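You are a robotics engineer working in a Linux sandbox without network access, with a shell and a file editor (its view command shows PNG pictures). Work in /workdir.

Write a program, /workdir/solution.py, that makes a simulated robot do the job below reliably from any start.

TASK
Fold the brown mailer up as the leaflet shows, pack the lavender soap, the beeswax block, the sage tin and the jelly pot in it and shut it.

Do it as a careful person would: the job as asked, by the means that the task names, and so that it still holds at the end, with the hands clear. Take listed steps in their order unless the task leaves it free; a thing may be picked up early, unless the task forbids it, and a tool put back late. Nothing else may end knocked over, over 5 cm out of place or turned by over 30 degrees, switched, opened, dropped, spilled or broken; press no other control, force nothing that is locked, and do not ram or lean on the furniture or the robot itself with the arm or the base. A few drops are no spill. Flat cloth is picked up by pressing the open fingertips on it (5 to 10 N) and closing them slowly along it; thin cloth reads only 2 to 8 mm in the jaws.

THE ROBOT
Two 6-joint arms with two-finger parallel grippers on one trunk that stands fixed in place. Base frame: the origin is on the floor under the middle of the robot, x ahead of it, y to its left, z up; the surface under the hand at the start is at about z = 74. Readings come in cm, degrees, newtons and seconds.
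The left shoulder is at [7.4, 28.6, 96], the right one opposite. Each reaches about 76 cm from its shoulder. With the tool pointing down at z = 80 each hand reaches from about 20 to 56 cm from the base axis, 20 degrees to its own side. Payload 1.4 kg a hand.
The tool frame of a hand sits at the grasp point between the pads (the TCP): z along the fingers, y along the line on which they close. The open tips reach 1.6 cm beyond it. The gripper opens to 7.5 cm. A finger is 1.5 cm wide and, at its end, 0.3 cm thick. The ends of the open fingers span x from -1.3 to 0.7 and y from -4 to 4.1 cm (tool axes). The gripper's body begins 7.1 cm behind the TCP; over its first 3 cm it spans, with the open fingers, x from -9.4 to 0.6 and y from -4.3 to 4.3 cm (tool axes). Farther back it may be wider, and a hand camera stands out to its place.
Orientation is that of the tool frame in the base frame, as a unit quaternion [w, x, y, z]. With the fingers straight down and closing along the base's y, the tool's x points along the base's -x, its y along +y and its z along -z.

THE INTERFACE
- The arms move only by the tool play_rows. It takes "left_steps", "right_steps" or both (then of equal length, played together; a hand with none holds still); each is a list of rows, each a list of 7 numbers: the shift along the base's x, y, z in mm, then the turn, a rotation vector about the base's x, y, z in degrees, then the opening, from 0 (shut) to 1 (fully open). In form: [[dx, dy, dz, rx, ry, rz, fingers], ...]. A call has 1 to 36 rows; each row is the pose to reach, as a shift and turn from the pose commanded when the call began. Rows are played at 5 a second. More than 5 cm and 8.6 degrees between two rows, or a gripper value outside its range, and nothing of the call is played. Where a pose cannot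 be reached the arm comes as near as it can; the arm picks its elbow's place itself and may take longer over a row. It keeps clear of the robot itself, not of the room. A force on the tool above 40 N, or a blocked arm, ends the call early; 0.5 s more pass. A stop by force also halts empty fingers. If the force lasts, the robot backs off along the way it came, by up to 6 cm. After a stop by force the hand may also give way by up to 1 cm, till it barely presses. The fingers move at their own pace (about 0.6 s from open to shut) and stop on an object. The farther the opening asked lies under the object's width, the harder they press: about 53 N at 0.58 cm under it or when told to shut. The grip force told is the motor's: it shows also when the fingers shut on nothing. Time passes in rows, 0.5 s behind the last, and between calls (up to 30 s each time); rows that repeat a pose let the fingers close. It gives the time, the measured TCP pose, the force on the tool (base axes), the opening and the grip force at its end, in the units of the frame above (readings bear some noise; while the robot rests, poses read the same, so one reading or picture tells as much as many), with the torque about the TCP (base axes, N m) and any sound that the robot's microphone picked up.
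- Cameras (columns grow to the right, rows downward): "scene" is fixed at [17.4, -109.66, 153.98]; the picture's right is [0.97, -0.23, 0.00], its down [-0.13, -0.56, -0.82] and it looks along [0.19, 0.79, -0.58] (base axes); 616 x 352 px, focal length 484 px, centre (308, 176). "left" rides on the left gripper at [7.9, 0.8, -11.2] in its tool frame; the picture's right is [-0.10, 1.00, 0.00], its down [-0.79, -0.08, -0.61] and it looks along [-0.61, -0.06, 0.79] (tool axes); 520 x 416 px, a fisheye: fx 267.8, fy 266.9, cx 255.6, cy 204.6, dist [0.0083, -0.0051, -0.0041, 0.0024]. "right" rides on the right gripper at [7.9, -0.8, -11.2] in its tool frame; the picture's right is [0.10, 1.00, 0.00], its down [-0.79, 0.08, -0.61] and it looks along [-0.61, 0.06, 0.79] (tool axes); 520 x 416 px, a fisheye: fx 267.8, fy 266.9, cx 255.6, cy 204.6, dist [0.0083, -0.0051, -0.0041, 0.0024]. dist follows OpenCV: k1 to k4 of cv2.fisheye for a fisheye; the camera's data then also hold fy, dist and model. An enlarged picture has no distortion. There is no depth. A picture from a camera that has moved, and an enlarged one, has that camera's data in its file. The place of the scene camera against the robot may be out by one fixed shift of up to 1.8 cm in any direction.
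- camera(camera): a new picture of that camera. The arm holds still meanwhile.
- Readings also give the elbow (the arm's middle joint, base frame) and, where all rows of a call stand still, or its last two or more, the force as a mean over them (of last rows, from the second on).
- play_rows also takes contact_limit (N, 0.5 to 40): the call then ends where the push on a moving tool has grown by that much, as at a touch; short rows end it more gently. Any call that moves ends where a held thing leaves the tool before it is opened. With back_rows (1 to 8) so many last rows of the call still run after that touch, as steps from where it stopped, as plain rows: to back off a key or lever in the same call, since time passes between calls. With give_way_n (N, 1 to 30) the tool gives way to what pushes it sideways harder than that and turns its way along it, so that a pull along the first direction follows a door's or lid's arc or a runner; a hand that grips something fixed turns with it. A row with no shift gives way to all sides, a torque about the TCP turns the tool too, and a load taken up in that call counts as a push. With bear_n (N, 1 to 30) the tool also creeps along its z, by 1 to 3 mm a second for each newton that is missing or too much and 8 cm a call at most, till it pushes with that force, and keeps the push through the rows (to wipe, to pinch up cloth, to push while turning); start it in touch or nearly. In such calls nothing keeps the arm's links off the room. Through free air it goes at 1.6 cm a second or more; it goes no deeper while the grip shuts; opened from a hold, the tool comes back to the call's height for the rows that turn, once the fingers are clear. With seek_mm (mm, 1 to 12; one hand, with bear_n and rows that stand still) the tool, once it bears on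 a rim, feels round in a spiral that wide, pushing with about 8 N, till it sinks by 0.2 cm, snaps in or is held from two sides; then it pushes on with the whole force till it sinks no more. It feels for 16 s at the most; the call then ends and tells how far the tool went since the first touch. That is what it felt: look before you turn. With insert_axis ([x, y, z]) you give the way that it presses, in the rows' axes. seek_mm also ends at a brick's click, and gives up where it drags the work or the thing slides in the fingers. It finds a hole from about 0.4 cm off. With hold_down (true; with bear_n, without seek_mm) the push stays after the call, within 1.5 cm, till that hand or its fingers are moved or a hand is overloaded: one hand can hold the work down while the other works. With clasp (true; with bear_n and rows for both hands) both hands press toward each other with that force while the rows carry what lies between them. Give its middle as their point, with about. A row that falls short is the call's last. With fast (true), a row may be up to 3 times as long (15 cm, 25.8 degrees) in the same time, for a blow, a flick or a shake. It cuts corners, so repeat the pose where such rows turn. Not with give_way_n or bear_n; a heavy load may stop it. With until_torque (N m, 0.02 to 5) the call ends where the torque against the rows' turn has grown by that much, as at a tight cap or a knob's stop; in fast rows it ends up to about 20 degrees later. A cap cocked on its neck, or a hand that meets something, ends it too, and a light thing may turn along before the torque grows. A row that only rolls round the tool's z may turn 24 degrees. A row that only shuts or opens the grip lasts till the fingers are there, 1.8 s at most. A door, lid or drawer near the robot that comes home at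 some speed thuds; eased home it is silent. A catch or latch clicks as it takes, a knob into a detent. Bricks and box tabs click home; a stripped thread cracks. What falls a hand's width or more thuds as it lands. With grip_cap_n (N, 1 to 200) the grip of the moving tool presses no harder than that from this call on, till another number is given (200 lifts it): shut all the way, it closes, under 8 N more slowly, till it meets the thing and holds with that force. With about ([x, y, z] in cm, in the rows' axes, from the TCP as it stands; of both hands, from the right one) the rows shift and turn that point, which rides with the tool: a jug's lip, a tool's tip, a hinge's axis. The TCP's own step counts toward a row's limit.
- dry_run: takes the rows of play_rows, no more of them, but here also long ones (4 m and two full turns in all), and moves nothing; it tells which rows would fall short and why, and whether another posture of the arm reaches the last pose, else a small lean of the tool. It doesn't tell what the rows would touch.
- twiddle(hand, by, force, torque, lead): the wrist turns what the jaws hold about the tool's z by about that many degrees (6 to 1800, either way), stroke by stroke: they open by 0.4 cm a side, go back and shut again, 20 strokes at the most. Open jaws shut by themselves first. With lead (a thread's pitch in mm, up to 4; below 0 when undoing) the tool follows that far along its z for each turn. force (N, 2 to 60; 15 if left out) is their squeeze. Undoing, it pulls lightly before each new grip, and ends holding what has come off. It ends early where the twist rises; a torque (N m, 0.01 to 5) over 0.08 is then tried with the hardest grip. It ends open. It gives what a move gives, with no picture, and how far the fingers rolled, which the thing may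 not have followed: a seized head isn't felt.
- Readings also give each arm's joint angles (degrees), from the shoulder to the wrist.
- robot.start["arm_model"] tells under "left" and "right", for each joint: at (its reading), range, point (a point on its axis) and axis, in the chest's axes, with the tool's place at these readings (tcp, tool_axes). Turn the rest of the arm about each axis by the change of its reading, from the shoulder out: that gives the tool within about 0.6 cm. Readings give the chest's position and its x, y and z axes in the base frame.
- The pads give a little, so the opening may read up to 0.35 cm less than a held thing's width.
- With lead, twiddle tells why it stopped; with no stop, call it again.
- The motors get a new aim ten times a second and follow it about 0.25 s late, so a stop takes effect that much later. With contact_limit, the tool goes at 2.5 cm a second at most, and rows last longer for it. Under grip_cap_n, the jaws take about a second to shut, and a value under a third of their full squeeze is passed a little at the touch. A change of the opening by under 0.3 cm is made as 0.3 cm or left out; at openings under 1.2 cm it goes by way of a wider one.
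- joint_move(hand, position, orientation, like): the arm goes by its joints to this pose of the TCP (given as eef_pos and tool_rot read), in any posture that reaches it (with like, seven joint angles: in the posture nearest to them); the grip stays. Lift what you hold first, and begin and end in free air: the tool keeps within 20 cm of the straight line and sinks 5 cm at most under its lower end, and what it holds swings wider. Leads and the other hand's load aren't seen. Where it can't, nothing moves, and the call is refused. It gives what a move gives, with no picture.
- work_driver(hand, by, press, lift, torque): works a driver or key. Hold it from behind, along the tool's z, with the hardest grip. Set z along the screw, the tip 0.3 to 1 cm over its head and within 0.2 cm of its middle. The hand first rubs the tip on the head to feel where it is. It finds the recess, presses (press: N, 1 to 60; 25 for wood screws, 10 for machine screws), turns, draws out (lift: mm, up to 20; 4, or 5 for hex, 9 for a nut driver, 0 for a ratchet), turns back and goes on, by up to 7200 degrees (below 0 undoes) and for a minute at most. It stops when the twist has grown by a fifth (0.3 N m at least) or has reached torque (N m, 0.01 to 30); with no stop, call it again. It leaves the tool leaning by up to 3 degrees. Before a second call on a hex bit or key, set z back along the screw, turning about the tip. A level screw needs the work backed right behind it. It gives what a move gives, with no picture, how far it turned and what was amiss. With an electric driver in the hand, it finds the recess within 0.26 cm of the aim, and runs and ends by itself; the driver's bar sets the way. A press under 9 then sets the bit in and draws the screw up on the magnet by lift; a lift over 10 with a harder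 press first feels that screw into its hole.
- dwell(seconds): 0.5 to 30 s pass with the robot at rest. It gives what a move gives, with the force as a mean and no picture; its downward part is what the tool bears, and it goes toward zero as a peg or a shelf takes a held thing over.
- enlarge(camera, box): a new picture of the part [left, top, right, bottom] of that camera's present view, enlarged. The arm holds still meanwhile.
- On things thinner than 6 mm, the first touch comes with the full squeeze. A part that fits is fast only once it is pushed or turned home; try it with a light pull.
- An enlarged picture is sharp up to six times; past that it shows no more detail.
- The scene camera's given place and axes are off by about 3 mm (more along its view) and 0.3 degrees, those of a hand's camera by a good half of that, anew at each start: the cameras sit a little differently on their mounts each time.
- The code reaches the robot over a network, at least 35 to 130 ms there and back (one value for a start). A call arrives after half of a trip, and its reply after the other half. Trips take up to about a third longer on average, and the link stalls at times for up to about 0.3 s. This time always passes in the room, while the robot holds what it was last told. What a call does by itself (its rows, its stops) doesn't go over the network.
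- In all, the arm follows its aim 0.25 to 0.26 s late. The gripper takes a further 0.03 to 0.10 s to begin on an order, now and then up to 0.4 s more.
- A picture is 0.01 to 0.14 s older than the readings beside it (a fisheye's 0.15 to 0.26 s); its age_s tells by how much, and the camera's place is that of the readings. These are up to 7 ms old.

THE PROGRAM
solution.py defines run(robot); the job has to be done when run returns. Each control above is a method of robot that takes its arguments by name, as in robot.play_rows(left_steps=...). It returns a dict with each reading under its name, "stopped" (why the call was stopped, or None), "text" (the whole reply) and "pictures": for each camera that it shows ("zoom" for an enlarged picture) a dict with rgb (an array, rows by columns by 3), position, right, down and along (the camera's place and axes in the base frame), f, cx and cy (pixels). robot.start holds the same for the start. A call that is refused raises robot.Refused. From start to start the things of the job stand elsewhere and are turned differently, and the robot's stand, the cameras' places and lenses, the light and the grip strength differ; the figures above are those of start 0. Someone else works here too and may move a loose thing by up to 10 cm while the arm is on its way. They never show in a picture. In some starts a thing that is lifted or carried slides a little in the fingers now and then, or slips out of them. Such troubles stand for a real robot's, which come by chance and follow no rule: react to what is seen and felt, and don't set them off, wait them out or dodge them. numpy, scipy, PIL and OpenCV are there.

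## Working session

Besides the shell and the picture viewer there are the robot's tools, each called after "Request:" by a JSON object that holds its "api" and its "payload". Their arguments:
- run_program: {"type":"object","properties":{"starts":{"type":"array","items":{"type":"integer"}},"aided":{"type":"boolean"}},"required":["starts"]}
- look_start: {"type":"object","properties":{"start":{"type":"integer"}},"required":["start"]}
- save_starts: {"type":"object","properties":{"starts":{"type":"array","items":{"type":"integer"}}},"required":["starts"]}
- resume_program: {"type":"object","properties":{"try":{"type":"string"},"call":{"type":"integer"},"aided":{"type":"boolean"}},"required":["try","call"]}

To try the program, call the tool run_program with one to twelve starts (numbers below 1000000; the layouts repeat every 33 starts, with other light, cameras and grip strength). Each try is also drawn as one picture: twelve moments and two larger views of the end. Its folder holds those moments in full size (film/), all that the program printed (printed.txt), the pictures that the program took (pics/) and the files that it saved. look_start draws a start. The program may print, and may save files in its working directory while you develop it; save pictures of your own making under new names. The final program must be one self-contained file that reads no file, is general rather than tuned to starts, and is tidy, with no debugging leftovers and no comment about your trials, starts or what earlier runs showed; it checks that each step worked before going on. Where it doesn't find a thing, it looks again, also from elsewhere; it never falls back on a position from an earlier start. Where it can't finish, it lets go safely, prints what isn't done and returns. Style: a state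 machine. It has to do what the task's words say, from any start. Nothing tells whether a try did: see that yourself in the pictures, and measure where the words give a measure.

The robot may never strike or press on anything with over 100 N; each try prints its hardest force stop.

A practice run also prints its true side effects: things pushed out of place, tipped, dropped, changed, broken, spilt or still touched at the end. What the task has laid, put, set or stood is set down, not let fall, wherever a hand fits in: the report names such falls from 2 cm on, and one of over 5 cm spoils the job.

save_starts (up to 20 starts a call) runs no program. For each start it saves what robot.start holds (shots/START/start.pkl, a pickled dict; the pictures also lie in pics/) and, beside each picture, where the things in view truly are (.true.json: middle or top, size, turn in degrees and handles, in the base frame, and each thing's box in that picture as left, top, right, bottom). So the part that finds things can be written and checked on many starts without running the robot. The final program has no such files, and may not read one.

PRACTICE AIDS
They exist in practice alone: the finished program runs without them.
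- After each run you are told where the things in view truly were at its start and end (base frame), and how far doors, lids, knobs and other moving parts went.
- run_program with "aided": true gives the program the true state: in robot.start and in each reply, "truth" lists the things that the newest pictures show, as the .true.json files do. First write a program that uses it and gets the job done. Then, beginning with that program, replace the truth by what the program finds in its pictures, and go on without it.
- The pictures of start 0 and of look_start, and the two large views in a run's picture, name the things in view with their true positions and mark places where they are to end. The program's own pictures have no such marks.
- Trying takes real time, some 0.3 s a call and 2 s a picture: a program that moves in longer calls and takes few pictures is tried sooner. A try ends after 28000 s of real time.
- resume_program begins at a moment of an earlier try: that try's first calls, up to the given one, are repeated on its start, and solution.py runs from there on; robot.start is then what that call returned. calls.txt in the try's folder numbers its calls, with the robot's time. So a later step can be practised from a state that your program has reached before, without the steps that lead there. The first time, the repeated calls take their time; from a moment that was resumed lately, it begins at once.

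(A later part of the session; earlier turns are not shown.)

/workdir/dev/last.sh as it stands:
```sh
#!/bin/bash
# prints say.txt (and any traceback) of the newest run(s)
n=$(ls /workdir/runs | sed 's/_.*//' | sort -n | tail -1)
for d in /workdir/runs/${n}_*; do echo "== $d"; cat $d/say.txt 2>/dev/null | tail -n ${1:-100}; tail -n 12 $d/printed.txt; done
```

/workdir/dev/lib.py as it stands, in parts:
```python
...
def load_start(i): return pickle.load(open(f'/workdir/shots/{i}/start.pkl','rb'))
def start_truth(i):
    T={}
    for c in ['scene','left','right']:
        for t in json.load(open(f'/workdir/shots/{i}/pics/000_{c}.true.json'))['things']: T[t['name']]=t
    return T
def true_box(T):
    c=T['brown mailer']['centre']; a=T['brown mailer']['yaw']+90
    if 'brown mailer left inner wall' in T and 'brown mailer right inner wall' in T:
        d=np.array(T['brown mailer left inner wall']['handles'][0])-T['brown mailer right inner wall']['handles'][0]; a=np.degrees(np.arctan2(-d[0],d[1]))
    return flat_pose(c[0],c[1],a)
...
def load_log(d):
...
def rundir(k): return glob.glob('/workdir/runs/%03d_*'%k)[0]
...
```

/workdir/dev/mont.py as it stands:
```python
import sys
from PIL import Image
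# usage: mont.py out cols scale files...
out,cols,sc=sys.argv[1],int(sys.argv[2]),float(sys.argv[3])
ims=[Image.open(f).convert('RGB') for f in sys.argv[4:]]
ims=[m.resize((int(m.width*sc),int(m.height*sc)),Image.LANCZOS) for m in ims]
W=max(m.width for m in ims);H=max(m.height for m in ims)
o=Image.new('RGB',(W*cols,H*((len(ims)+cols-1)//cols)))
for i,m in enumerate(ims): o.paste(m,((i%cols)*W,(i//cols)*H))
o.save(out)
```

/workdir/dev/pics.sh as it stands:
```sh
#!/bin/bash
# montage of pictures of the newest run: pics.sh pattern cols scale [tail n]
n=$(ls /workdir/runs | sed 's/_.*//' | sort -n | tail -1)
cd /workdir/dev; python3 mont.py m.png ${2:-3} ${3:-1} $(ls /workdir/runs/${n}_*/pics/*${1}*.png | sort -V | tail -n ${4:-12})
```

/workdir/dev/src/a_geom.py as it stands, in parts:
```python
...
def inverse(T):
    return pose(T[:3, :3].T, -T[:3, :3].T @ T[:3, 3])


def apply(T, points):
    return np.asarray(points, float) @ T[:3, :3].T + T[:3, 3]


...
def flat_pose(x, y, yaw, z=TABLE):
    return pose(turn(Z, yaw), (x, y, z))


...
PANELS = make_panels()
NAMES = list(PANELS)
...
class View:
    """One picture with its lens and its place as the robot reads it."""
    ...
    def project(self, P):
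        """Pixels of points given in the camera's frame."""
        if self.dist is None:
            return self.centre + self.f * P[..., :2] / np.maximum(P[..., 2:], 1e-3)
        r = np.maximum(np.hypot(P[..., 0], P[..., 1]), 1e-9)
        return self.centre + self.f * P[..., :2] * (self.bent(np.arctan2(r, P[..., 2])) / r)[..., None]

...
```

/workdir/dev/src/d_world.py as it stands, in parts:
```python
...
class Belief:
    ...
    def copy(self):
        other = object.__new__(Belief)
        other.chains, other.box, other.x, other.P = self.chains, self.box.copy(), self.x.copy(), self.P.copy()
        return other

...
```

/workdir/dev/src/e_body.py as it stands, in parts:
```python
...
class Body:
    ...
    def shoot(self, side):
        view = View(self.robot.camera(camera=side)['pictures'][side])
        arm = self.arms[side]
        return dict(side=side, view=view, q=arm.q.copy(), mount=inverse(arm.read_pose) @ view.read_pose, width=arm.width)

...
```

Request:
{"api": "resume_program", "payload": {"try": "054_start15", "call": 343, "aided": true}}

```text
start 15: the program ran to its end; ended at 835 s after 76 calls; force stops 0; side effects: gift box is still touched; picture: runs/058_start15/film.png
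truly, at the start (base frame, cm): brown mailer middle [34.4, 0.3, 74.1], turned -90.0 degrees; lavender soap middle [55.4, -23.8, 75.2], turned -66.0 degrees; brown mailer inside top [34.8, 0.3, 74.3], turned -90.0 degrees; beeswax block middle [42.8, 37.0, 75.0], turned -31.0 degrees; sage tin middle [64.9, 20.8, 75.2], turned 13.0 degrees; jelly pot middle [63.5, -21.9, 75.9], turned -15.0 degrees; brown mailer left outer wall middle [34.3, 13.3, 74.1], turned to 0.0 degrees (shut 90.0, open 0.0); brown mailer right outer wall middle [34.5, -12.7, 74.1], turned to 0.0 degrees (shut 90.0, open 0.0); brown mailer left wall top middle [34.3, 16.8, 74.1], turned to 0.0 degrees (shut 90.0, open 0.0); brown mailer left front ear middle [25.2, 12.5, 74.1], turned to -0.0 degrees (shut 90.0, open 0.0); brown mailer right wall top middle [34.5, -16.1, 74.1], turned to 0.0 degrees (shut 90.0, open 0.0); brown mailer right front ear middle [25.3, -12.0, 74.1], turned to -0.0 degrees (shut 90.0, open 0.0); brown mailer left inner wall middle [34.3, 20.3, 74.1], turned to 0.0 degrees (shut 90.0, open 0.0); brown mailer right inner wall middle [34.6, -19.6, 74.1], turned to 0.0 degrees (shut 90.0, open 0.0); brown mailer right back ear middle [43.7, -11.8, 74.1], turned to 0.0 degrees (shut 90.0, open 0.0); brown mailer front wall middle [25.1, 0.3, 74.1], turned to 0.0 degrees (shut 90.0, open 0.0)
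truly, at the end (base frame, cm): brown mailer middle [44.3, 0.3, 74.1], turned -84.0 degrees; lavender soap middle [55.4, -23.8, 75.2], turned -66.0 degrees; brown mailer inside top [44.7, 0.3, 74.3], turned -84.0 degrees; beeswax block middle [42.8, 37.0, 75.0], turned -31.0 degrees; sage tin middle [64.9, 20.8, 75.2], turned 13.0 degrees; jelly pot middle [64.5, -22.3, 75.9], turned -22.0 degrees; brown mailer left front ear middle [40.0, 9.1, 77.3], turned to 94.7 degrees (shut 90.0, open 0.0); brown mailer right wall top middle [45.3, -9.2, 80.5], turned to 75.2 degrees (shut 90.0, open 0.0); brown mailer front wall middle [38.1, -0.3, 77.3], turned to 88.3 degrees (shut 90.0, open 0.0); brown mailer left outer wall middle [43.1, 12.5, 76.1], turned to 38.9 degrees (shut 90.0, open 0.0); brown mailer left back ear middle [47.1, 10.0, 77.4], turned to 91.8 degrees (shut 90.0, open 0.0); brown mailer right inner wall middle [45.2, -8.8, 77.5], turned to 103.9 degrees (shut 90.0, open 0.0); brown mailer right outer wall middle [45.3, -9.5, 77.3], turned to 89.7 degrees (shut 90.0, open 0.0); brown mailer right front ear middle [41.8, -9.5, 77.3], turned to 89.6 degrees (shut 90.0, open 0.0); brown mailer right lid wing middle [52.4, -10.0, 86.5], turned to 1.5 degrees (shut 90.0, open 0.0); brown mailer right back ear middle [48.9, -8.8, 77.4], turned to 89.5 degrees (shut 90.0, open 0.0)
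truly, parts that move: brown mailer left outer wall turns from 90 (shut) to 0 (open) degrees: 0 at the start, 0 to 40.1 on the way, 38.9 at the end; brown mailer right outer wall turns from 90 (shut) to 0 (open) degrees: 0 at the start, 0 to 90.5 on the way, 89.7 at the end; brown mailer left wall top turns from 90 (shut) to 0 (open) degrees: 0 at the start, 0 to 1.3 on the way, 1.1 at the end; brown mailer left front ear turns from 90 (shut) to 0 (open) degrees: -0 at the start, -0 to 94.8 on the way, 94.7 at the end; brown mailer right wall top turns from 90 (shut) to 0 (open) degrees: 0 at the start, 0 to 95.9 on the way, 75.2 at the end; brown mailer right front ear turns from 90 (shut) to 0 (open) degrees: -0 at the start, -13.3 to 156.2 on the way, 89.6 at the end; brown mailer left inner wall turns from 90 (shut) to 0 (open) degrees: 0 at the start, 0 to 1.4 on the way, 1.2 at the end; brown mailer right inner wall turns from 90 (shut) to 0 (open) degrees: 0 at the start, 0 to 106.8 on the way, 103.9 at the end
```

```bash
cd /workdir/dev; ./last.sh 18 | cut -c1-330; ./pics.sh "" 4 0.7 8
```

```text
== /workdir/runs/058_start15
   #387 look r 0.78 [44.4 -0.4] 3.0 
#389 at 96 got 88 r [-6.7 -5.3  4.1]>[-6.2 -5.5  4.5] F[-5. -2.  2.] w0.0 | [44.3, -0.4, 74.1] 3 0 {'frontearL': 95, 'front': 89, 'frontearR': 94, 'outerL': 40, 'backearL': 92, 'outerR': 39, 'back': 68, 'backearR': 88} 
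   #392 look r 0.79 [44.4 -0.4] 2.8 front 88~2(89)
#392 front done r [-10.3  -5.6   8.3]>[-10.9  -6.    7.6] F[ 1. -0. -2.] w0.0 | [44.3, -0.4, 74.1] 3 0 {'frontearL': 95, 'outerL': 40, 'front': 89, 'backearL': 92, 'frontearR': 94, 'back': 68, 'outerR': 39} 
travel right True 9.2s 
#398 back r [ 6.5 -8.8  9.3]>[ 5.1 -8.  10.1] F[ 8. -1. -1.] w0.0 | [44.3, 0.1, 74.1] 5 0 {'wingR': 4.4, 'frontearL': 95, 'front': 89, 'outerL': 39, 'backearL': 92, 'backearR': 88, 'outerR': 36, 'back': 92} 
#399 back off r [ 10.  -18.1   9.8]>[  9.4 -18.    9.6] F[-5.  1.  0.] w0.0 | [44.3, 0.1, 74.1] 5 0 {'frontearL': 95, 'front': 89, 'outerL': 39, 'backearL': 92, 'back': 84, 'backearR': 88} 
   #402 look r 0.84 [44.3  0.1] 4.9 
STATE b at call 402
#403 roll 18 r [-1.  -9.2 10.6]>[-0.5 -9.1 11.3] F[ 1. -2. -1.] w0.0 | [44.3, 0.1, 74.1] 5 0 {'innerR': 6.4, 'frontearL': 95, 'topR': 8.1, 'front': 89, 'outerL': 39, 'backearL': 92, 'outerR': 90, 'frontearR': 94} 
#405 roll 55 r [-1.2 -6.7  8.9]>[-0.5 -6.2  9.7] F[-1. -3.  3.] w0.0 | [44.3, 0.1, 74.1] 5 0 {'innerR': 13, 'frontearL': 95, 'topR': 46, 'front': 89, 'outerL': 39, 'backearL': 92, 'frontearR': 94, 'outerR': 90, 'backearR': 91} 
#407 roll 88 r [-1.5 -8.8  6.5]>[-0.5 -8.5  7.4] F[-2. -0.  2.] w6.9 | [44.3, 0.1, 74.1] 5 0 {'topR': 88, 'innerR': 12, 'frontearL': 95, 'frontearR': 94, 'outerR': 84, 'front': 89, 'outerL': 39, 'backearL': 92, 'backearR': 89} 
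#409 roll 120 r [-1.5 -9.1  4.1]>[-0.5 -7.9  4.9] F[1. 0. 3.] w5.0 | [44.3, 0.1, 74.1] 5 0 {'topR': 90, 'frontearR': 91, 'innerR': 45, 'outerR': 88, 'frontearL': 95, 'backearR': 89, 'front': 89, 'outerL': 39, 'backearL': 92} 
#411 roll 150 r [-1.3 -9.4  2.7]>[-0.5 -8.3  3. ] F[0. 2. 4.] w3.1 | [44.3, 0.1, 74.1] 5 0 {'frontearR': 90, 'innerR': 63, 'outerR': 89, 'topR': 96, 'frontearL': 95, 'backearR': 90, 'front': 89, 'outerL': 39, 'backearL': 92} 
#413 roll 180 r [-1.1 -9.5  2.7]>[-0.5 -9.3  2.1] F[-5.  0. 16.] w0.9 | [44.3, 0.3, 74.1] 6 0 {'frontearR': 90, 'innerR': 107, 'outerR': 90, 'topR': 73, 'frontearL': 95, 'backearR': 90, 'front': 88, 'outerL': 39, 'backearL': 92} 
#415 squeezed r [-1.1 -9.4  2.7]>[-0.5 -9.   2.1] F[-2. -2.  7.] w0.8 | [44.3, 0.3, 74.1] 6 0 {'frontearR': 90, 'innerR': 107, 'outerR': 90, 'topR': 74, 'frontearL': 95, 'backearR': 90, 'front': 88, 'outerL': 39, 'backearL': 92} 
#417 open r [-0.1 -9.3 10.4]>[-0.3 -9.2 10.5] F[ 0.  0. -2.] w3.0 | [44.3, 0.3, 74.1] 6 0 {'frontearL': 95, 'topR': 75, 'front': 88, 'outerL': 39, 'backearL': 92, 'innerR': 104, 'outerR': 90, 'frontearR': 90, 'backearR': 90} 
STATE c at call 419
```

View /workdir/dev/m.png

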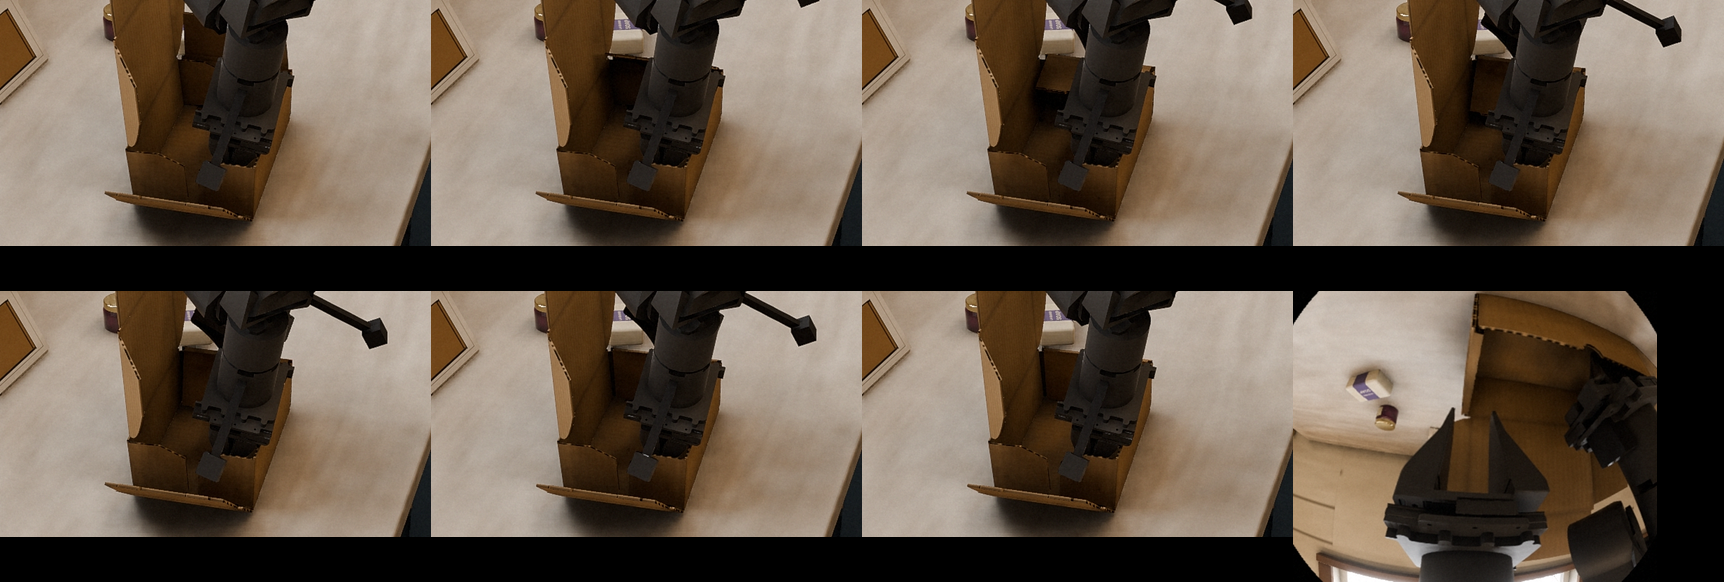

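```bash
cd /workdir/dev; cat tx.py; python3 - <<'E'
import sys; sys.argv=['']
from lib import *
L=load_log('058')
for e in L[-10:]:
    if e['name']=='play_rows':
        print(e['n'], [l[:200] for l in e['r']['text'].split('\n') if not l.startswith(('left_','right_','chest','time'))])
print(L[-4]['r'].keys())
for t in L[-4]['r']['truth']:
    if 'right' in t['name'] or t['name'] in('brown mailer','brown mailer inside'): print(t)
E
```

```text
from lib import *
L=load_log(rundir(int(sys.argv[1])))
for e in L:
    t=e['r'].get('text','')
    if e['name']=='play_rows' and (e['r']['stopped'] or 'reach' in t or 'sound' in t or 'heard' in t or e['n'] in map(int,sys.argv[2:])): print(e['n'],len(e['kw'].get('left_steps',e['kw'].get('right_steps'))),' '.join(l for l in t.split('\n') if not re.match(r'(left|right|chest|time)[_ :]\w*(pos|rot|force|torque|width|joint|elbow|axes| )',l) or 'hand' in l)[:420])Traceback (most recent call last):
  File "<stdin>", line 3, in <module>
  File "/workdir/dev/lib.py", line 29, in load_log
    with open(d+'/log.pkl','rb') as f:
         ~~~~^^^^^^^^^^^^^^^^^^^
FileNotFoundError: [Errno 2] No such file or directory: '058/log.pkl'
```

```bash
cd /workdir/dev; cat lib.py; python3 - <<'E'
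import sys; sys.argv=['']
from lib import *
L=load_log(rundir(58))
for e in L[-10:]:
    if e['name']=='play_rows':
        print(e['n'], [l[:200] for l in e['r']['text'].split('\n') if not l.startswith(('left_','right_','chest','time'))])
print(L[-4]['r'].keys())
for t in L[-4]['r']['truth']:
    if 'right inner' in t['name'] or t['name'] in('brown mailer','brown mailer inside'): print(t)
E
```

```text
import sys,glob,json,pickle,os
for _f in sorted(glob.glob('/workdir/dev/src/*.py')): exec(compile(open(_f).read(),_f,'exec'))
np.set_printoptions(precision=2,suppress=True,linewidth=200)
def load_pic(path):
    c=json.load(open(path[:-3]+'json')); c['rgb']=cv2.imread(path)[...,::-1].copy(); return c
def load_start(i): return pickle.load(open(f'/workdir/shots/{i}/start.pkl','rb'))
def start_truth(i):
    T={}
    for c in ['scene','left','right']:
        for t in json.load(open(f'/workdir/shots/{i}/pics/000_{c}.true.json'))['things']: T[t['name']]=t
    return T
def true_box(T):
    c=T['brown mailer']['centre']; a=T['brown mailer']['yaw']+90
    if 'brown mailer left inner wall' in T and 'brown mailer right inner wall' in T:
        d=np.array(T['brown mailer left inner wall']['handles'][0])-T['brown mailer right inner wall']['handles'][0]; a=np.degrees(np.arctan2(-d[0],d[1]))
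    return flat_pose(c[0],c[1],a)
def draw(view,cam_in_box,angles,sc=2,color=(0,255,0),im=None):
    if im is None: im=cv2.resize(view.rgb[...,::-1],None,fx=sc,fy=sc,interpolation=cv2.INTER_CUBIC)
    poses=panel_poses(angles); Ci=inverse(cam_in_box)
    Ts=np.array([poses[n] for n in NAMES])[EDGE_PANEL]
    P=np.einsum('nij,nj->ni',Ts[:,:3,:3],EDGE_PLACE)+Ts[:,:3,3]
    s=np.sign(np.einsum('ni,ni->n',Ts[:,:3,2],cam_in_box[:3,3]-P)); P=P+Ts[:,:3,2]*s[:,None]*CARD/2
    w,b=first_hit(poses,cam_in_box[:3,3],P)
    for p,v in zip(view.project(apply(Ci,P)),b>0.97):
        if v and abs(p).max()<5000: cv2.circle(im,tuple(int(x) for x in ((p+.5)*sc-.5)*16),16,color,-1,cv2.LINE_AA,4)
    return im
def load_log(d):
    L=[]
    with open(d+'/log.pkl','rb') as f:
        while True:
            try: L.append(pickle.load(f))
            except (EOFError,pickle.UnpicklingError): break
    fs=[f for f in sorted(glob.glob(d+'/pics/*.png'),key=lambda f:int(os.path.basename(f).split('_')[0])) if not os.path.basename(f).startswith('000')]
    pe=[e for e in L if e['name'] in('camera','enlarge')]
    for e,f in zip(pe[::-1],fs[::-1]): e['pic']=f
    return L
def runs(n=1): return sorted(glob.glob('/workdir/runs/*'),key=lambda d:int(os.path.basename(d).split('_')[0]))[-n:]
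def rundir(k): return glob.glob('/workdir/runs/%03d_*'%k)[0]
def rp(r,h):
    q=r[h+'_tool_rot']; return pose(Rot.from_quat([*q[1:],q[0]]).as_matrix(),r[h+'_eef_pos'])
def load_look(k,n):
    exec(open('/workdir/dev/x_base.py').read(),globals())
    pr,shot,pic,m,a=pickle.load(open(rundir(k)+'/look_%d.pkl'%n,'rb')); shot['view']=View(pic); return load_obj(pr),shot,m,a
def show_look(b,shot,sc=1.4): return draw(shot['view'],b.camera(shot['side'],shot['q'],shot['mount'])[0],b.angles,sc)
411 ["left joints allow a turn about the tool's z of: [70.0, -170.0]", "right joints allow a turn about the tool's z of: [90.0, -150.0]"]
413 ["left joints allow a turn about the tool's z of: [70.0, -170.0]", "right joints allow a turn about the tool's z of: [90.0, -150.0]"]
415 ["right joints allow a turn about the tool's z of: [90.0, -50.0]"]
416 ["right joints allow a turn about the tool's z of: [90.0, -150.0]"]
417 ["right joints allow a turn about the tool's z of: [90.0, -140.0]"]
dict_keys(['stopped', 'text', 'time', 'left_eef_pos', 'left_tool_rot', 'left_force', 'left_mean force', 'left_ft_torque', 'left_width', 'left_grip_force', 'left_joint angles', 'left_elbow', 'right_eef_pos', 'right_tool_rot', 'right_force', 'right_mean force', 'right_ft_torque', 'right_width', 'right_grip_force', 'right_joint angles', 'right_elbow', "right joints allow a turn about the tool's z of", 'chest position', 'chest axes', 'truth'])
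{'name': 'brown mailer', 'centre': [44.3, 0.3, 74.1], 'size': [19.6, 12.3, 0.3], 'yaw': -84.0, 'tilt': 0, 'foot_top_z': [74.0, 74.3]}
{'name': 'brown mailer inside', 'top': [44.7, 0.3, 74.3], 'size': [15.2, 9.6], 'yaw': -84.0}
{'name': 'brown mailer right inner wall', 'centre': [45.2, -8.8, 77.5], 'handles': [[45.2, -8.8, 75.2]], 'moves': 'turns', 'axis': [-1.0, -0.1, 0.0], 'pivot': [45.2, -8.9, 80.6], 'now': 104.3, 'shut_open': [90.0, 0.0]}
```

```bash
cd /workdir/dev
cat k7.py; cat x_e14.py x_e15.py x_e18.py x_e24.py | cut -c1-260
```

```text
from lib import *
import base64,zlib,time
for f in ('x_base.py','x_h.py','x_h2.py'): exec(open(f).read())
def say(*a): print(*a)
def offline(k,tag):
    d,n,last=pickle.load(open(rundir(k)+'/state_%s.pkl'%tag,'rb')); b=object.__new__(Body); b.__dict__.update({k: load_obj(v) for k, v in d.items()})
    return b
def put(b,side,T,push=(0,0,0),grip=0):
    a=b.arms[side]; a.q=a.aim=b.posture(side,b.belief.box@T); a.push=np.array(push,float); a.width=a.grip=grip
def plan(b,w,crease,panel,spot,a0,to,moment,most=0):
    A=b.belief.angles; t=time.time()
    def station(a, A, m, off=0):
        B = {**A, crease: a}; p, n = spot_on(B, panel, spot); F = moment * max(0, strain(a, m)) / strain(143, 143) / lever_of(B, crease, p)
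        return Station(touching(p - off * n, n), {**A, crease: max(a, A[crease])}, 0, F * n)
    marks = np.linspace(a0, to, 2 + int((to - a0) / 24)); S=[station(a, A, most) for a in marks]
    best, worst = b.choose(w, S, NONE)
    if best is None: print('none'); return
    print(w,crease, 'worst %.1f' % worst, '%.1fs' % (time.time() - t), *[describe(pose(ATTITUDES[i]))+'%.1f'%b.awkwardness(w,s,NONE)[i] for i,s in zip(best,S)])
if __name__=='__main__':
    b=offline(54,'a'); print(b.belief.box[:2,3],yaw_of(b.belief.box))
    put(b,'left',hand([-1.5,3,.5],dirn(14,-15),heading(95)),-24*Z)
    plan(b,'right','frontearR','frontearR',(-8.2,-13.5),-29,152,8)
    b.belief.expect('frontearR',88,1)
    plan(b,'right','backearR','backearR',(8.2,-13.5),-16,143,8)
    plan(b,'right','back','lid',(16,-7.5),62,100,30,143)
    plan(b,'right','front','front',(-10.5,-5.5),62,96,30,143)
def hold_at(b, o, u, v, s, force=28, look=False):
    H = hand([u, v, CARD + .25], dirn(10, 25 * s), heading(-120 * s))
    go(b, {o: Way(up(H, 3), 0)})
    if look: b.settle([o]); b.look(o)
    press(b, o, H, force); tell(b, 'hold', o)
def run(robot):
    b = dev_start(robot); w, o, s = 'left', 'right', 1
    go(b, {'left': hand([-2, 12, 16], dirn(5, -10), heading(160)), 'right': hand([-2, -12, 16], dirn(5, 10), heading(200))})
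    b.look('left'); b.look('right')
    hold_at(b, o, 3, -3, s, look=True)
    flick(b, w, 'backearL', (8.9, 15.2), -90, 180, top=50); sync(b)
    let_go(b, o); hold_at(b, o, 9.5, -11, s, 18)
    save_state(b, 'a')
    S = spatula(1, 1, 64, 15, 5)
    go(b, {w: [Way(S([11, 18, 3]), 5), S([11, 16.5, .7])]}, speed=1.5); b.settle([w]); b.look(w)
    go(b, {w: [S([11, 15.3, .2]), S([11, 14, .2]), S([11, 11, .4])]}, speed=.7); zoom(b); tell(b, 'under', w)
    for v, z in ((9.8, .7), (8.5, .7), (7.5, .7)):
        go(b, {w: S([11, v, z])}, speed=.5); zoom(b); tell(b, 'under', w)
    b.shoot(w)
    let_go(b, o, 4); tell(b, 'free', w); hold_at(b, o, 1.5, -1, s, 28); zoom(b); tell(b, 'held', w)
    save_state(b, 'b')
    k = .045
    for phi in (20, 35, 50):
        t, f = wall_pt(1, phi, 5, 7.8); k = insist(b, w, S(t), f, 0 * Z, k, 'push %d' % phi); zoom(b)
    go(b, {w: [S(wall_pt(1, 18, 5, 8)[0]), S([11, 12, 2]), S([11, 17.5, 2])]}, speed=1); zoom(b); tell(b, 'off', w); sync(b)
    save_state(b, 'c')
def run(robot):
    b = resume(robot); w, o, s = 'left', 'right', 1
    truth_box(b); let_go(b, o, 3); hold_at(b, o, -1, 3, s, 32, du=20)
    F = lambda tip, du=0, dv=-62: hand(tip, dirn(du, dv), -X)
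    go(b, {w: [Way(F([16, 19, 4]), 0), F([16, 16, 1.2])]}, speed=1.5); b.settle([w]); b.look(w)
    go(b, {w: F([16, 10.8, .9])}, speed=.7); tell(b, 'under', w); zoom(b)
    k, most = 1.5, 43
    def at(phi, r, v, T=F, off=.6):
        p, n = wall_at(1, phi, r, v, off); return Way(T(p), 0, k * max(0, strain(phi, most)) / r * n)
    for phi in (30, 50, 65, 80):
        shove(b, w, o, [at(phi, 10.3, 10.3)]); tell(b, 'push %d' % phi, w, o)
    zoom(b); most = 75
    shove(b, w, o, [at(55, 10.3, 10.3), at(25, 10.3, 10.3)]); tell(b, 'relaxed', w)
    shove(b, w, o, [at(20, 7.5, 8)]); tell(b, 'moved', w); zoom(b)
    for phi in (45, 70, 90, 110):
        shove(b, w, o, [at(phi, 7.5, 7.5, lambda p: F(p, 0, -55))]); tell(b, 'push %d' % phi, w, o)
    zoom(b); b.robot.dwell(seconds=20); tell(b, 'dwelt', w, o); most = 110
    shove(b, w, o, [at(80, 7.5, 7.5), at(48, 7.5, 7.5), at(45, 7.5, 17)]); tell(b, 'relaxed', w); zoom(b)
    save_state(b, 'a')
def overfold(b, w, o, s, most, to):
    hold_at(b, o, -1, -14.5 * s, s, 28, du=5, dv=32, cam=-170)
    F = lambda tip: hand(tip, dirn(0, -58 * s), -X)
    def at(phi, r=11, v=10.5, off=.6):
        p, n = wall_at(1, phi, r, v * s, off); return Way(F(p), 0, 35 * max(0, strain(phi, most)) / strain(max(phi, most), most) / r * n)
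    a = rest_of(most) - 14
    trav(b, w, at(a, v=17)); b.settle([w]); b.look(w); go(b, {w: at(a)})
    shove(b, w, o, [at(p) for p in np.linspace(a, to, 8)[1:]]); tell(b, 'pushed', w, o); zoom(b)
    most = to; a = rest_of(most) - 14
    shove(b, w, o, [at(p) for p in np.linspace(to, a, 5)[1:]] + [at(a, v=17)]); let_go(b, o, 4); b.belief.expect('back', a + 10, 9); b.belief.nudged(.5, 2); b.look(w); b.look(o); tell(b, 'relaxed', w)
def run(robot):
    b = resume(robot); w, o, s = 'left', 'right', 1
    truth_box(b); let_go(b, o, 5)
    overfold(b, w, o, s, 98, 137)
    trav(b, o, hand([-4, -24, 14], dirn(5, 32), heading(-170)))
    p, R = on_panel(b, 'wingL', (19.5, 11.6), {**b.belief.angles, 'wingL': 8}); out = R @ X; a = unit(-R[:, 1] * np.cos(.6) - out * np.sin(.6))
    G = hand(p, a, -out)
    trav(b, w, Way(pose(p=-6 * a) @ G, 5)); b.settle([w]); b.look(w)
    go(b, {w: G}, speed=1); b.settle([w], .25); pinch(b, w); tell(b, 'pinched', w); zoom(b)
    goal = flat_pose(41, 0, 0); T = here(b, w)
    b.move({w: [up(b.belief.box @ T, .5), up(goal @ T, .5), goal @ T]}, speed=1.5); b.belief.box = goal; b.settle([w], .3); b.belief.nudged(1, 3); b.look(w); b.look(o); tell(b, 'carried', w); zoom(b)
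    save_state(b, 'a')
    T = here(b, w); go(b, {w: up(about(T[:3, 3], Y, 8) @ T, 2.2)}, speed=1); b.settle([w], .3); zoom(b); tell(b, 'tilted', w)
    P = lambda tip, lean=34, g=7.5: pad(tip, leaning(5, lean), heading(-85), X, g)
    trav(b, o, Way(P([-14.5, -4, 6]), 7.5)); go(b, {o: P([-14, -4, .6])}); b.settle([o]); go(b, {o: P([-11.2, -4, .4])}, speed=.7); b.settle([o], .2); zoom(b); tell(b, 'under', o)
    go(b, {w: T}, speed=1); pinch(b, w, 5); go(b, {w: pose(p=-7 * a) @ G}); tell(b, 'released', w); zoom(b)
    save_state(b, 'b')
    w, o, s = o, w, -s
    hold_at(b, o, 1.5, 4, s, 32, du=3, dv=32, cam=-90); zoom(b)
    def at(phi, most=0, r=4.6):
        p, n = wall_at(-1, phi, r, -4, .14); g = np.interp(phi, [20, 60], [7.5, 3]); lean = np.interp(phi, [60, 140], [34, 20])
        if phi < 54:
            p = wall_at(-1, phi, 6.23, -4, .14)[0] + (6.23 - r) * leaning(0, 34); n = unit(n + .8 * X)
        return Way(P(p, lean, g), g, 42 * max(0, strain(phi, most)) / strain(max(phi, most), most) / r * n)
    for phi in (35, 60, 90, 120, 150):
        shove(b, w, o, [at(phi - 15), at(phi)]); tell(b, 'push %d' % phi, w, o); zoom(b)
    shove(b, w, o, [at(125, 150), at(100, 150), at(70, 150)]); go(b, {w: pose(p=[-1, 0, 5]) @ here(b, w)}); b.belief.expect('front', 80, 12); b.belief.nudged(.5, 2); b.look(w); zoom(b); tell(b, 'relaxed', w)
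    save_state(b, 'd')
def run(robot):
    b = resume(robot); w, o, s = 'left', 'right', 1; V = -6.5
    truth_box(b); b.belief.expect('back', 73, 1); b.belief.expect('front', 0, .2)
    P = lambda tip, lean=43, g=7.5: pad(tip, leaning(15, lean), heading(-75), X, g)
    K = lambda phi, r=9: hand(wall_at(1, phi, r, 4, -.45)[0], dirn(35, -10), Y)
    trav(b, o, Way(P([-13.6, V, 1.6], 40), 7.5)); b.settle([o]); b.look(o); go(b, {o: P([-13.6, V, 1.5], 40)}); b.settle([o])
    trav(b, w, Way(K(92), 0)); b.settle([w], .3)
    go(b, {w: [K(p) for p in (75, 65, 55, 42)]}, speed=.8); b.settle([w], .3); tell(b, 'rocked', w)
    go(b, {o: P([-9.2, V, 1.5])}, speed=.8, contact_limit=12); tell(b, 'under', o)
    go(b, {w: [K(p) for p in (55, 65, 75, 90)]}, speed=.8); tell(b, 'released', w, o); truth_box(b)
    w, o, s = o, w, -s
    Hh = hand([.8, 3.8, CARD + .25], dirn(3, -21), heading(125))
    go(b, {o: [up(Hh, 3), up(Hh, 1)]}, speed=1.5); b.settle([o], .3); go(b, {o: Way(Hh, None, -28 * Z)}); tell(b, 'held', o, w); truth_box(b)
    def at(phi, most=0, r=5.0, F=None):
        p, n = wall_at(-1, phi, r, V, .14); g = np.interp(phi, [25, 50], [6, 2.4]); lean = np.interp(phi, [60, 140], [43, 48])
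        if phi < 47: p = wall_at(-1, phi, 6.23, V, .14)[0] + np.interp(phi, [20, 47], [3, 1.23]) * leaning(0, 43); n = unit(n + .4 * X)
        return Way(P(p, lean, g), g, (33 * max(0, strain(phi, most)) / max(strain(max(phi, most), most), 14) / r if F is None else F) * n)
    shove(b, w, o, [at(p) for p in (40, 50, 60, 75, 90, 105, 120, 135)]); tell(b, 'pushed', w, o)
    for p, F in ((143, 8), (147, 11)):
        shove(b, w, o, [at(p, F=F)]); tell(b, 'press %d' % F, w, o)
    b.robot.dwell(seconds=20); tell(b, 'dwelt', w)
    shove(b, w, o, [at(135, 150), at(115, 150), at(95, 150), at(88, 150)]); go(b, {w: pose(p=-5 * leaning(0, 30)) @ here(b, w)}); tell(b, 'relaxed', w)
    let_go(b, o, 3); truth_box(b)
    trav(b, w, hand([-4, -22, 14], dirn(0, 30), -Y)); trav(b, o, hand([-2, 22, 16], dirn(0, -30), Y))
    w, o, s = 'left', 'right', 1; most = 141
    hold_at(b, o, -1, -14.5 * s, s, 28, du=5, dv=32, cam=-170); a = b.belief.angles['back'] - 8
    trav(b, w, wing_way(s, a, most, v=17)); b.settle([w]); b.look(w); go(b, {w: wing_way(s, a, most)})
    shove(b, w, o, [wing_way(s, p, most) for p in np.linspace(a, 148, 8)[1:]] + [wing_way(s, 158, most, M=55)])
    b.robot.dwell(seconds=20); tell(b, 'dwelt', w)
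    shove(b, w, o, [wing_way(s, p, 150) for p in np.linspace(140, 72, 5)] + [wing_way(s, 72, 150, v=18)]); let_go(b, o, 4)
    b.belief.expect('back', 84, 6); b.belief.expect('wingL', 20, 2); b.belief.nudged(.3, 1); b.look(w); b.look(o); tell(b, 'relaxed', w)
    save_state(b, 'a'); truth_box(b)
    hold_at(b, o, .5, -5.5, s, 24, du=10, dv=22, cam=-95, look=True); truth_box(b)
    fold_ear(b, w, o, 'frontearL', 1, -1); truth_box(b); fold_ear(b, w, o, 'backearL', 1, 1); zoom(b); tell(b, 'ears', w)
    save_state(b, 'b')
```

```bash
cd /workdir/dev; cat > p1.py <<'E'
from lib import *
# plan views: scene picture rectified on the table plane + truth
tiles=[]
S=2.2
xs=np.arange(100,0,-1/S); ys=np.arange(70,-70,-1/S)
G=np.stack(np.meshgrid(xs,ys,indexing='ij'),-1); G=np.concatenate([G,np.full(G.shape[:2]+(1,),74.)],-1)
px=lambda p:(int((70-p[1])*S),int((100-p[0])*S))
for i in range(33):
    st=load_start(i); T=start_truth(i); v=View(st['pictures']['scene'])
    P=apply(inverse(v.read_pose),G.reshape(-1,3)).reshape(G.shape); q=v.project(P).astype(np.float32)
    im=cv2.remap(v.rgb[...,::-1],q[...,0],q[...,1],cv2.INTER_LINEAR); im=np.clip(im*(200/np.percentile(im,92)),0,255).astype(np.uint8).copy()
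    B=true_box(T)
    for n in NAMES: cv2.polylines(im,[np.array([px(p) for p in apply(B,np.c_[PANELS[n][3],np.zeros(len(PANELS[n][3]))])])],True,(0,200,0),1)
    for n,c in (('lavender soap',(255,0,255)),('beeswax block',(0,255,255)),('sage tin',(0,160,0)),('jelly pot',(0,0,255))):
        if n in T:
            t=T[n]; l,w=t['size'][:2]; F=flat_pose(*t['centre'][:2],t['yaw'])
            cv2.polylines(im,[np.array([px(p) for p in apply(F,[(a*l/2,b*w/2,0) for a,b in ((1,1),(1,-1),(-1,-1),(-1,1))])])],True,c,2)
    cv2.putText(im,str(i),(4,16),0,.6,(255,255,255),2)
    tiles.append(im)
tiles+= [tiles[0]*0]*3
cv2.imwrite('m.png',np.vstack([np.hstack(tiles[k:k+6]) for k in range(0,36,6)]))
E
python3 p1.py
```

```text
(no output)
```

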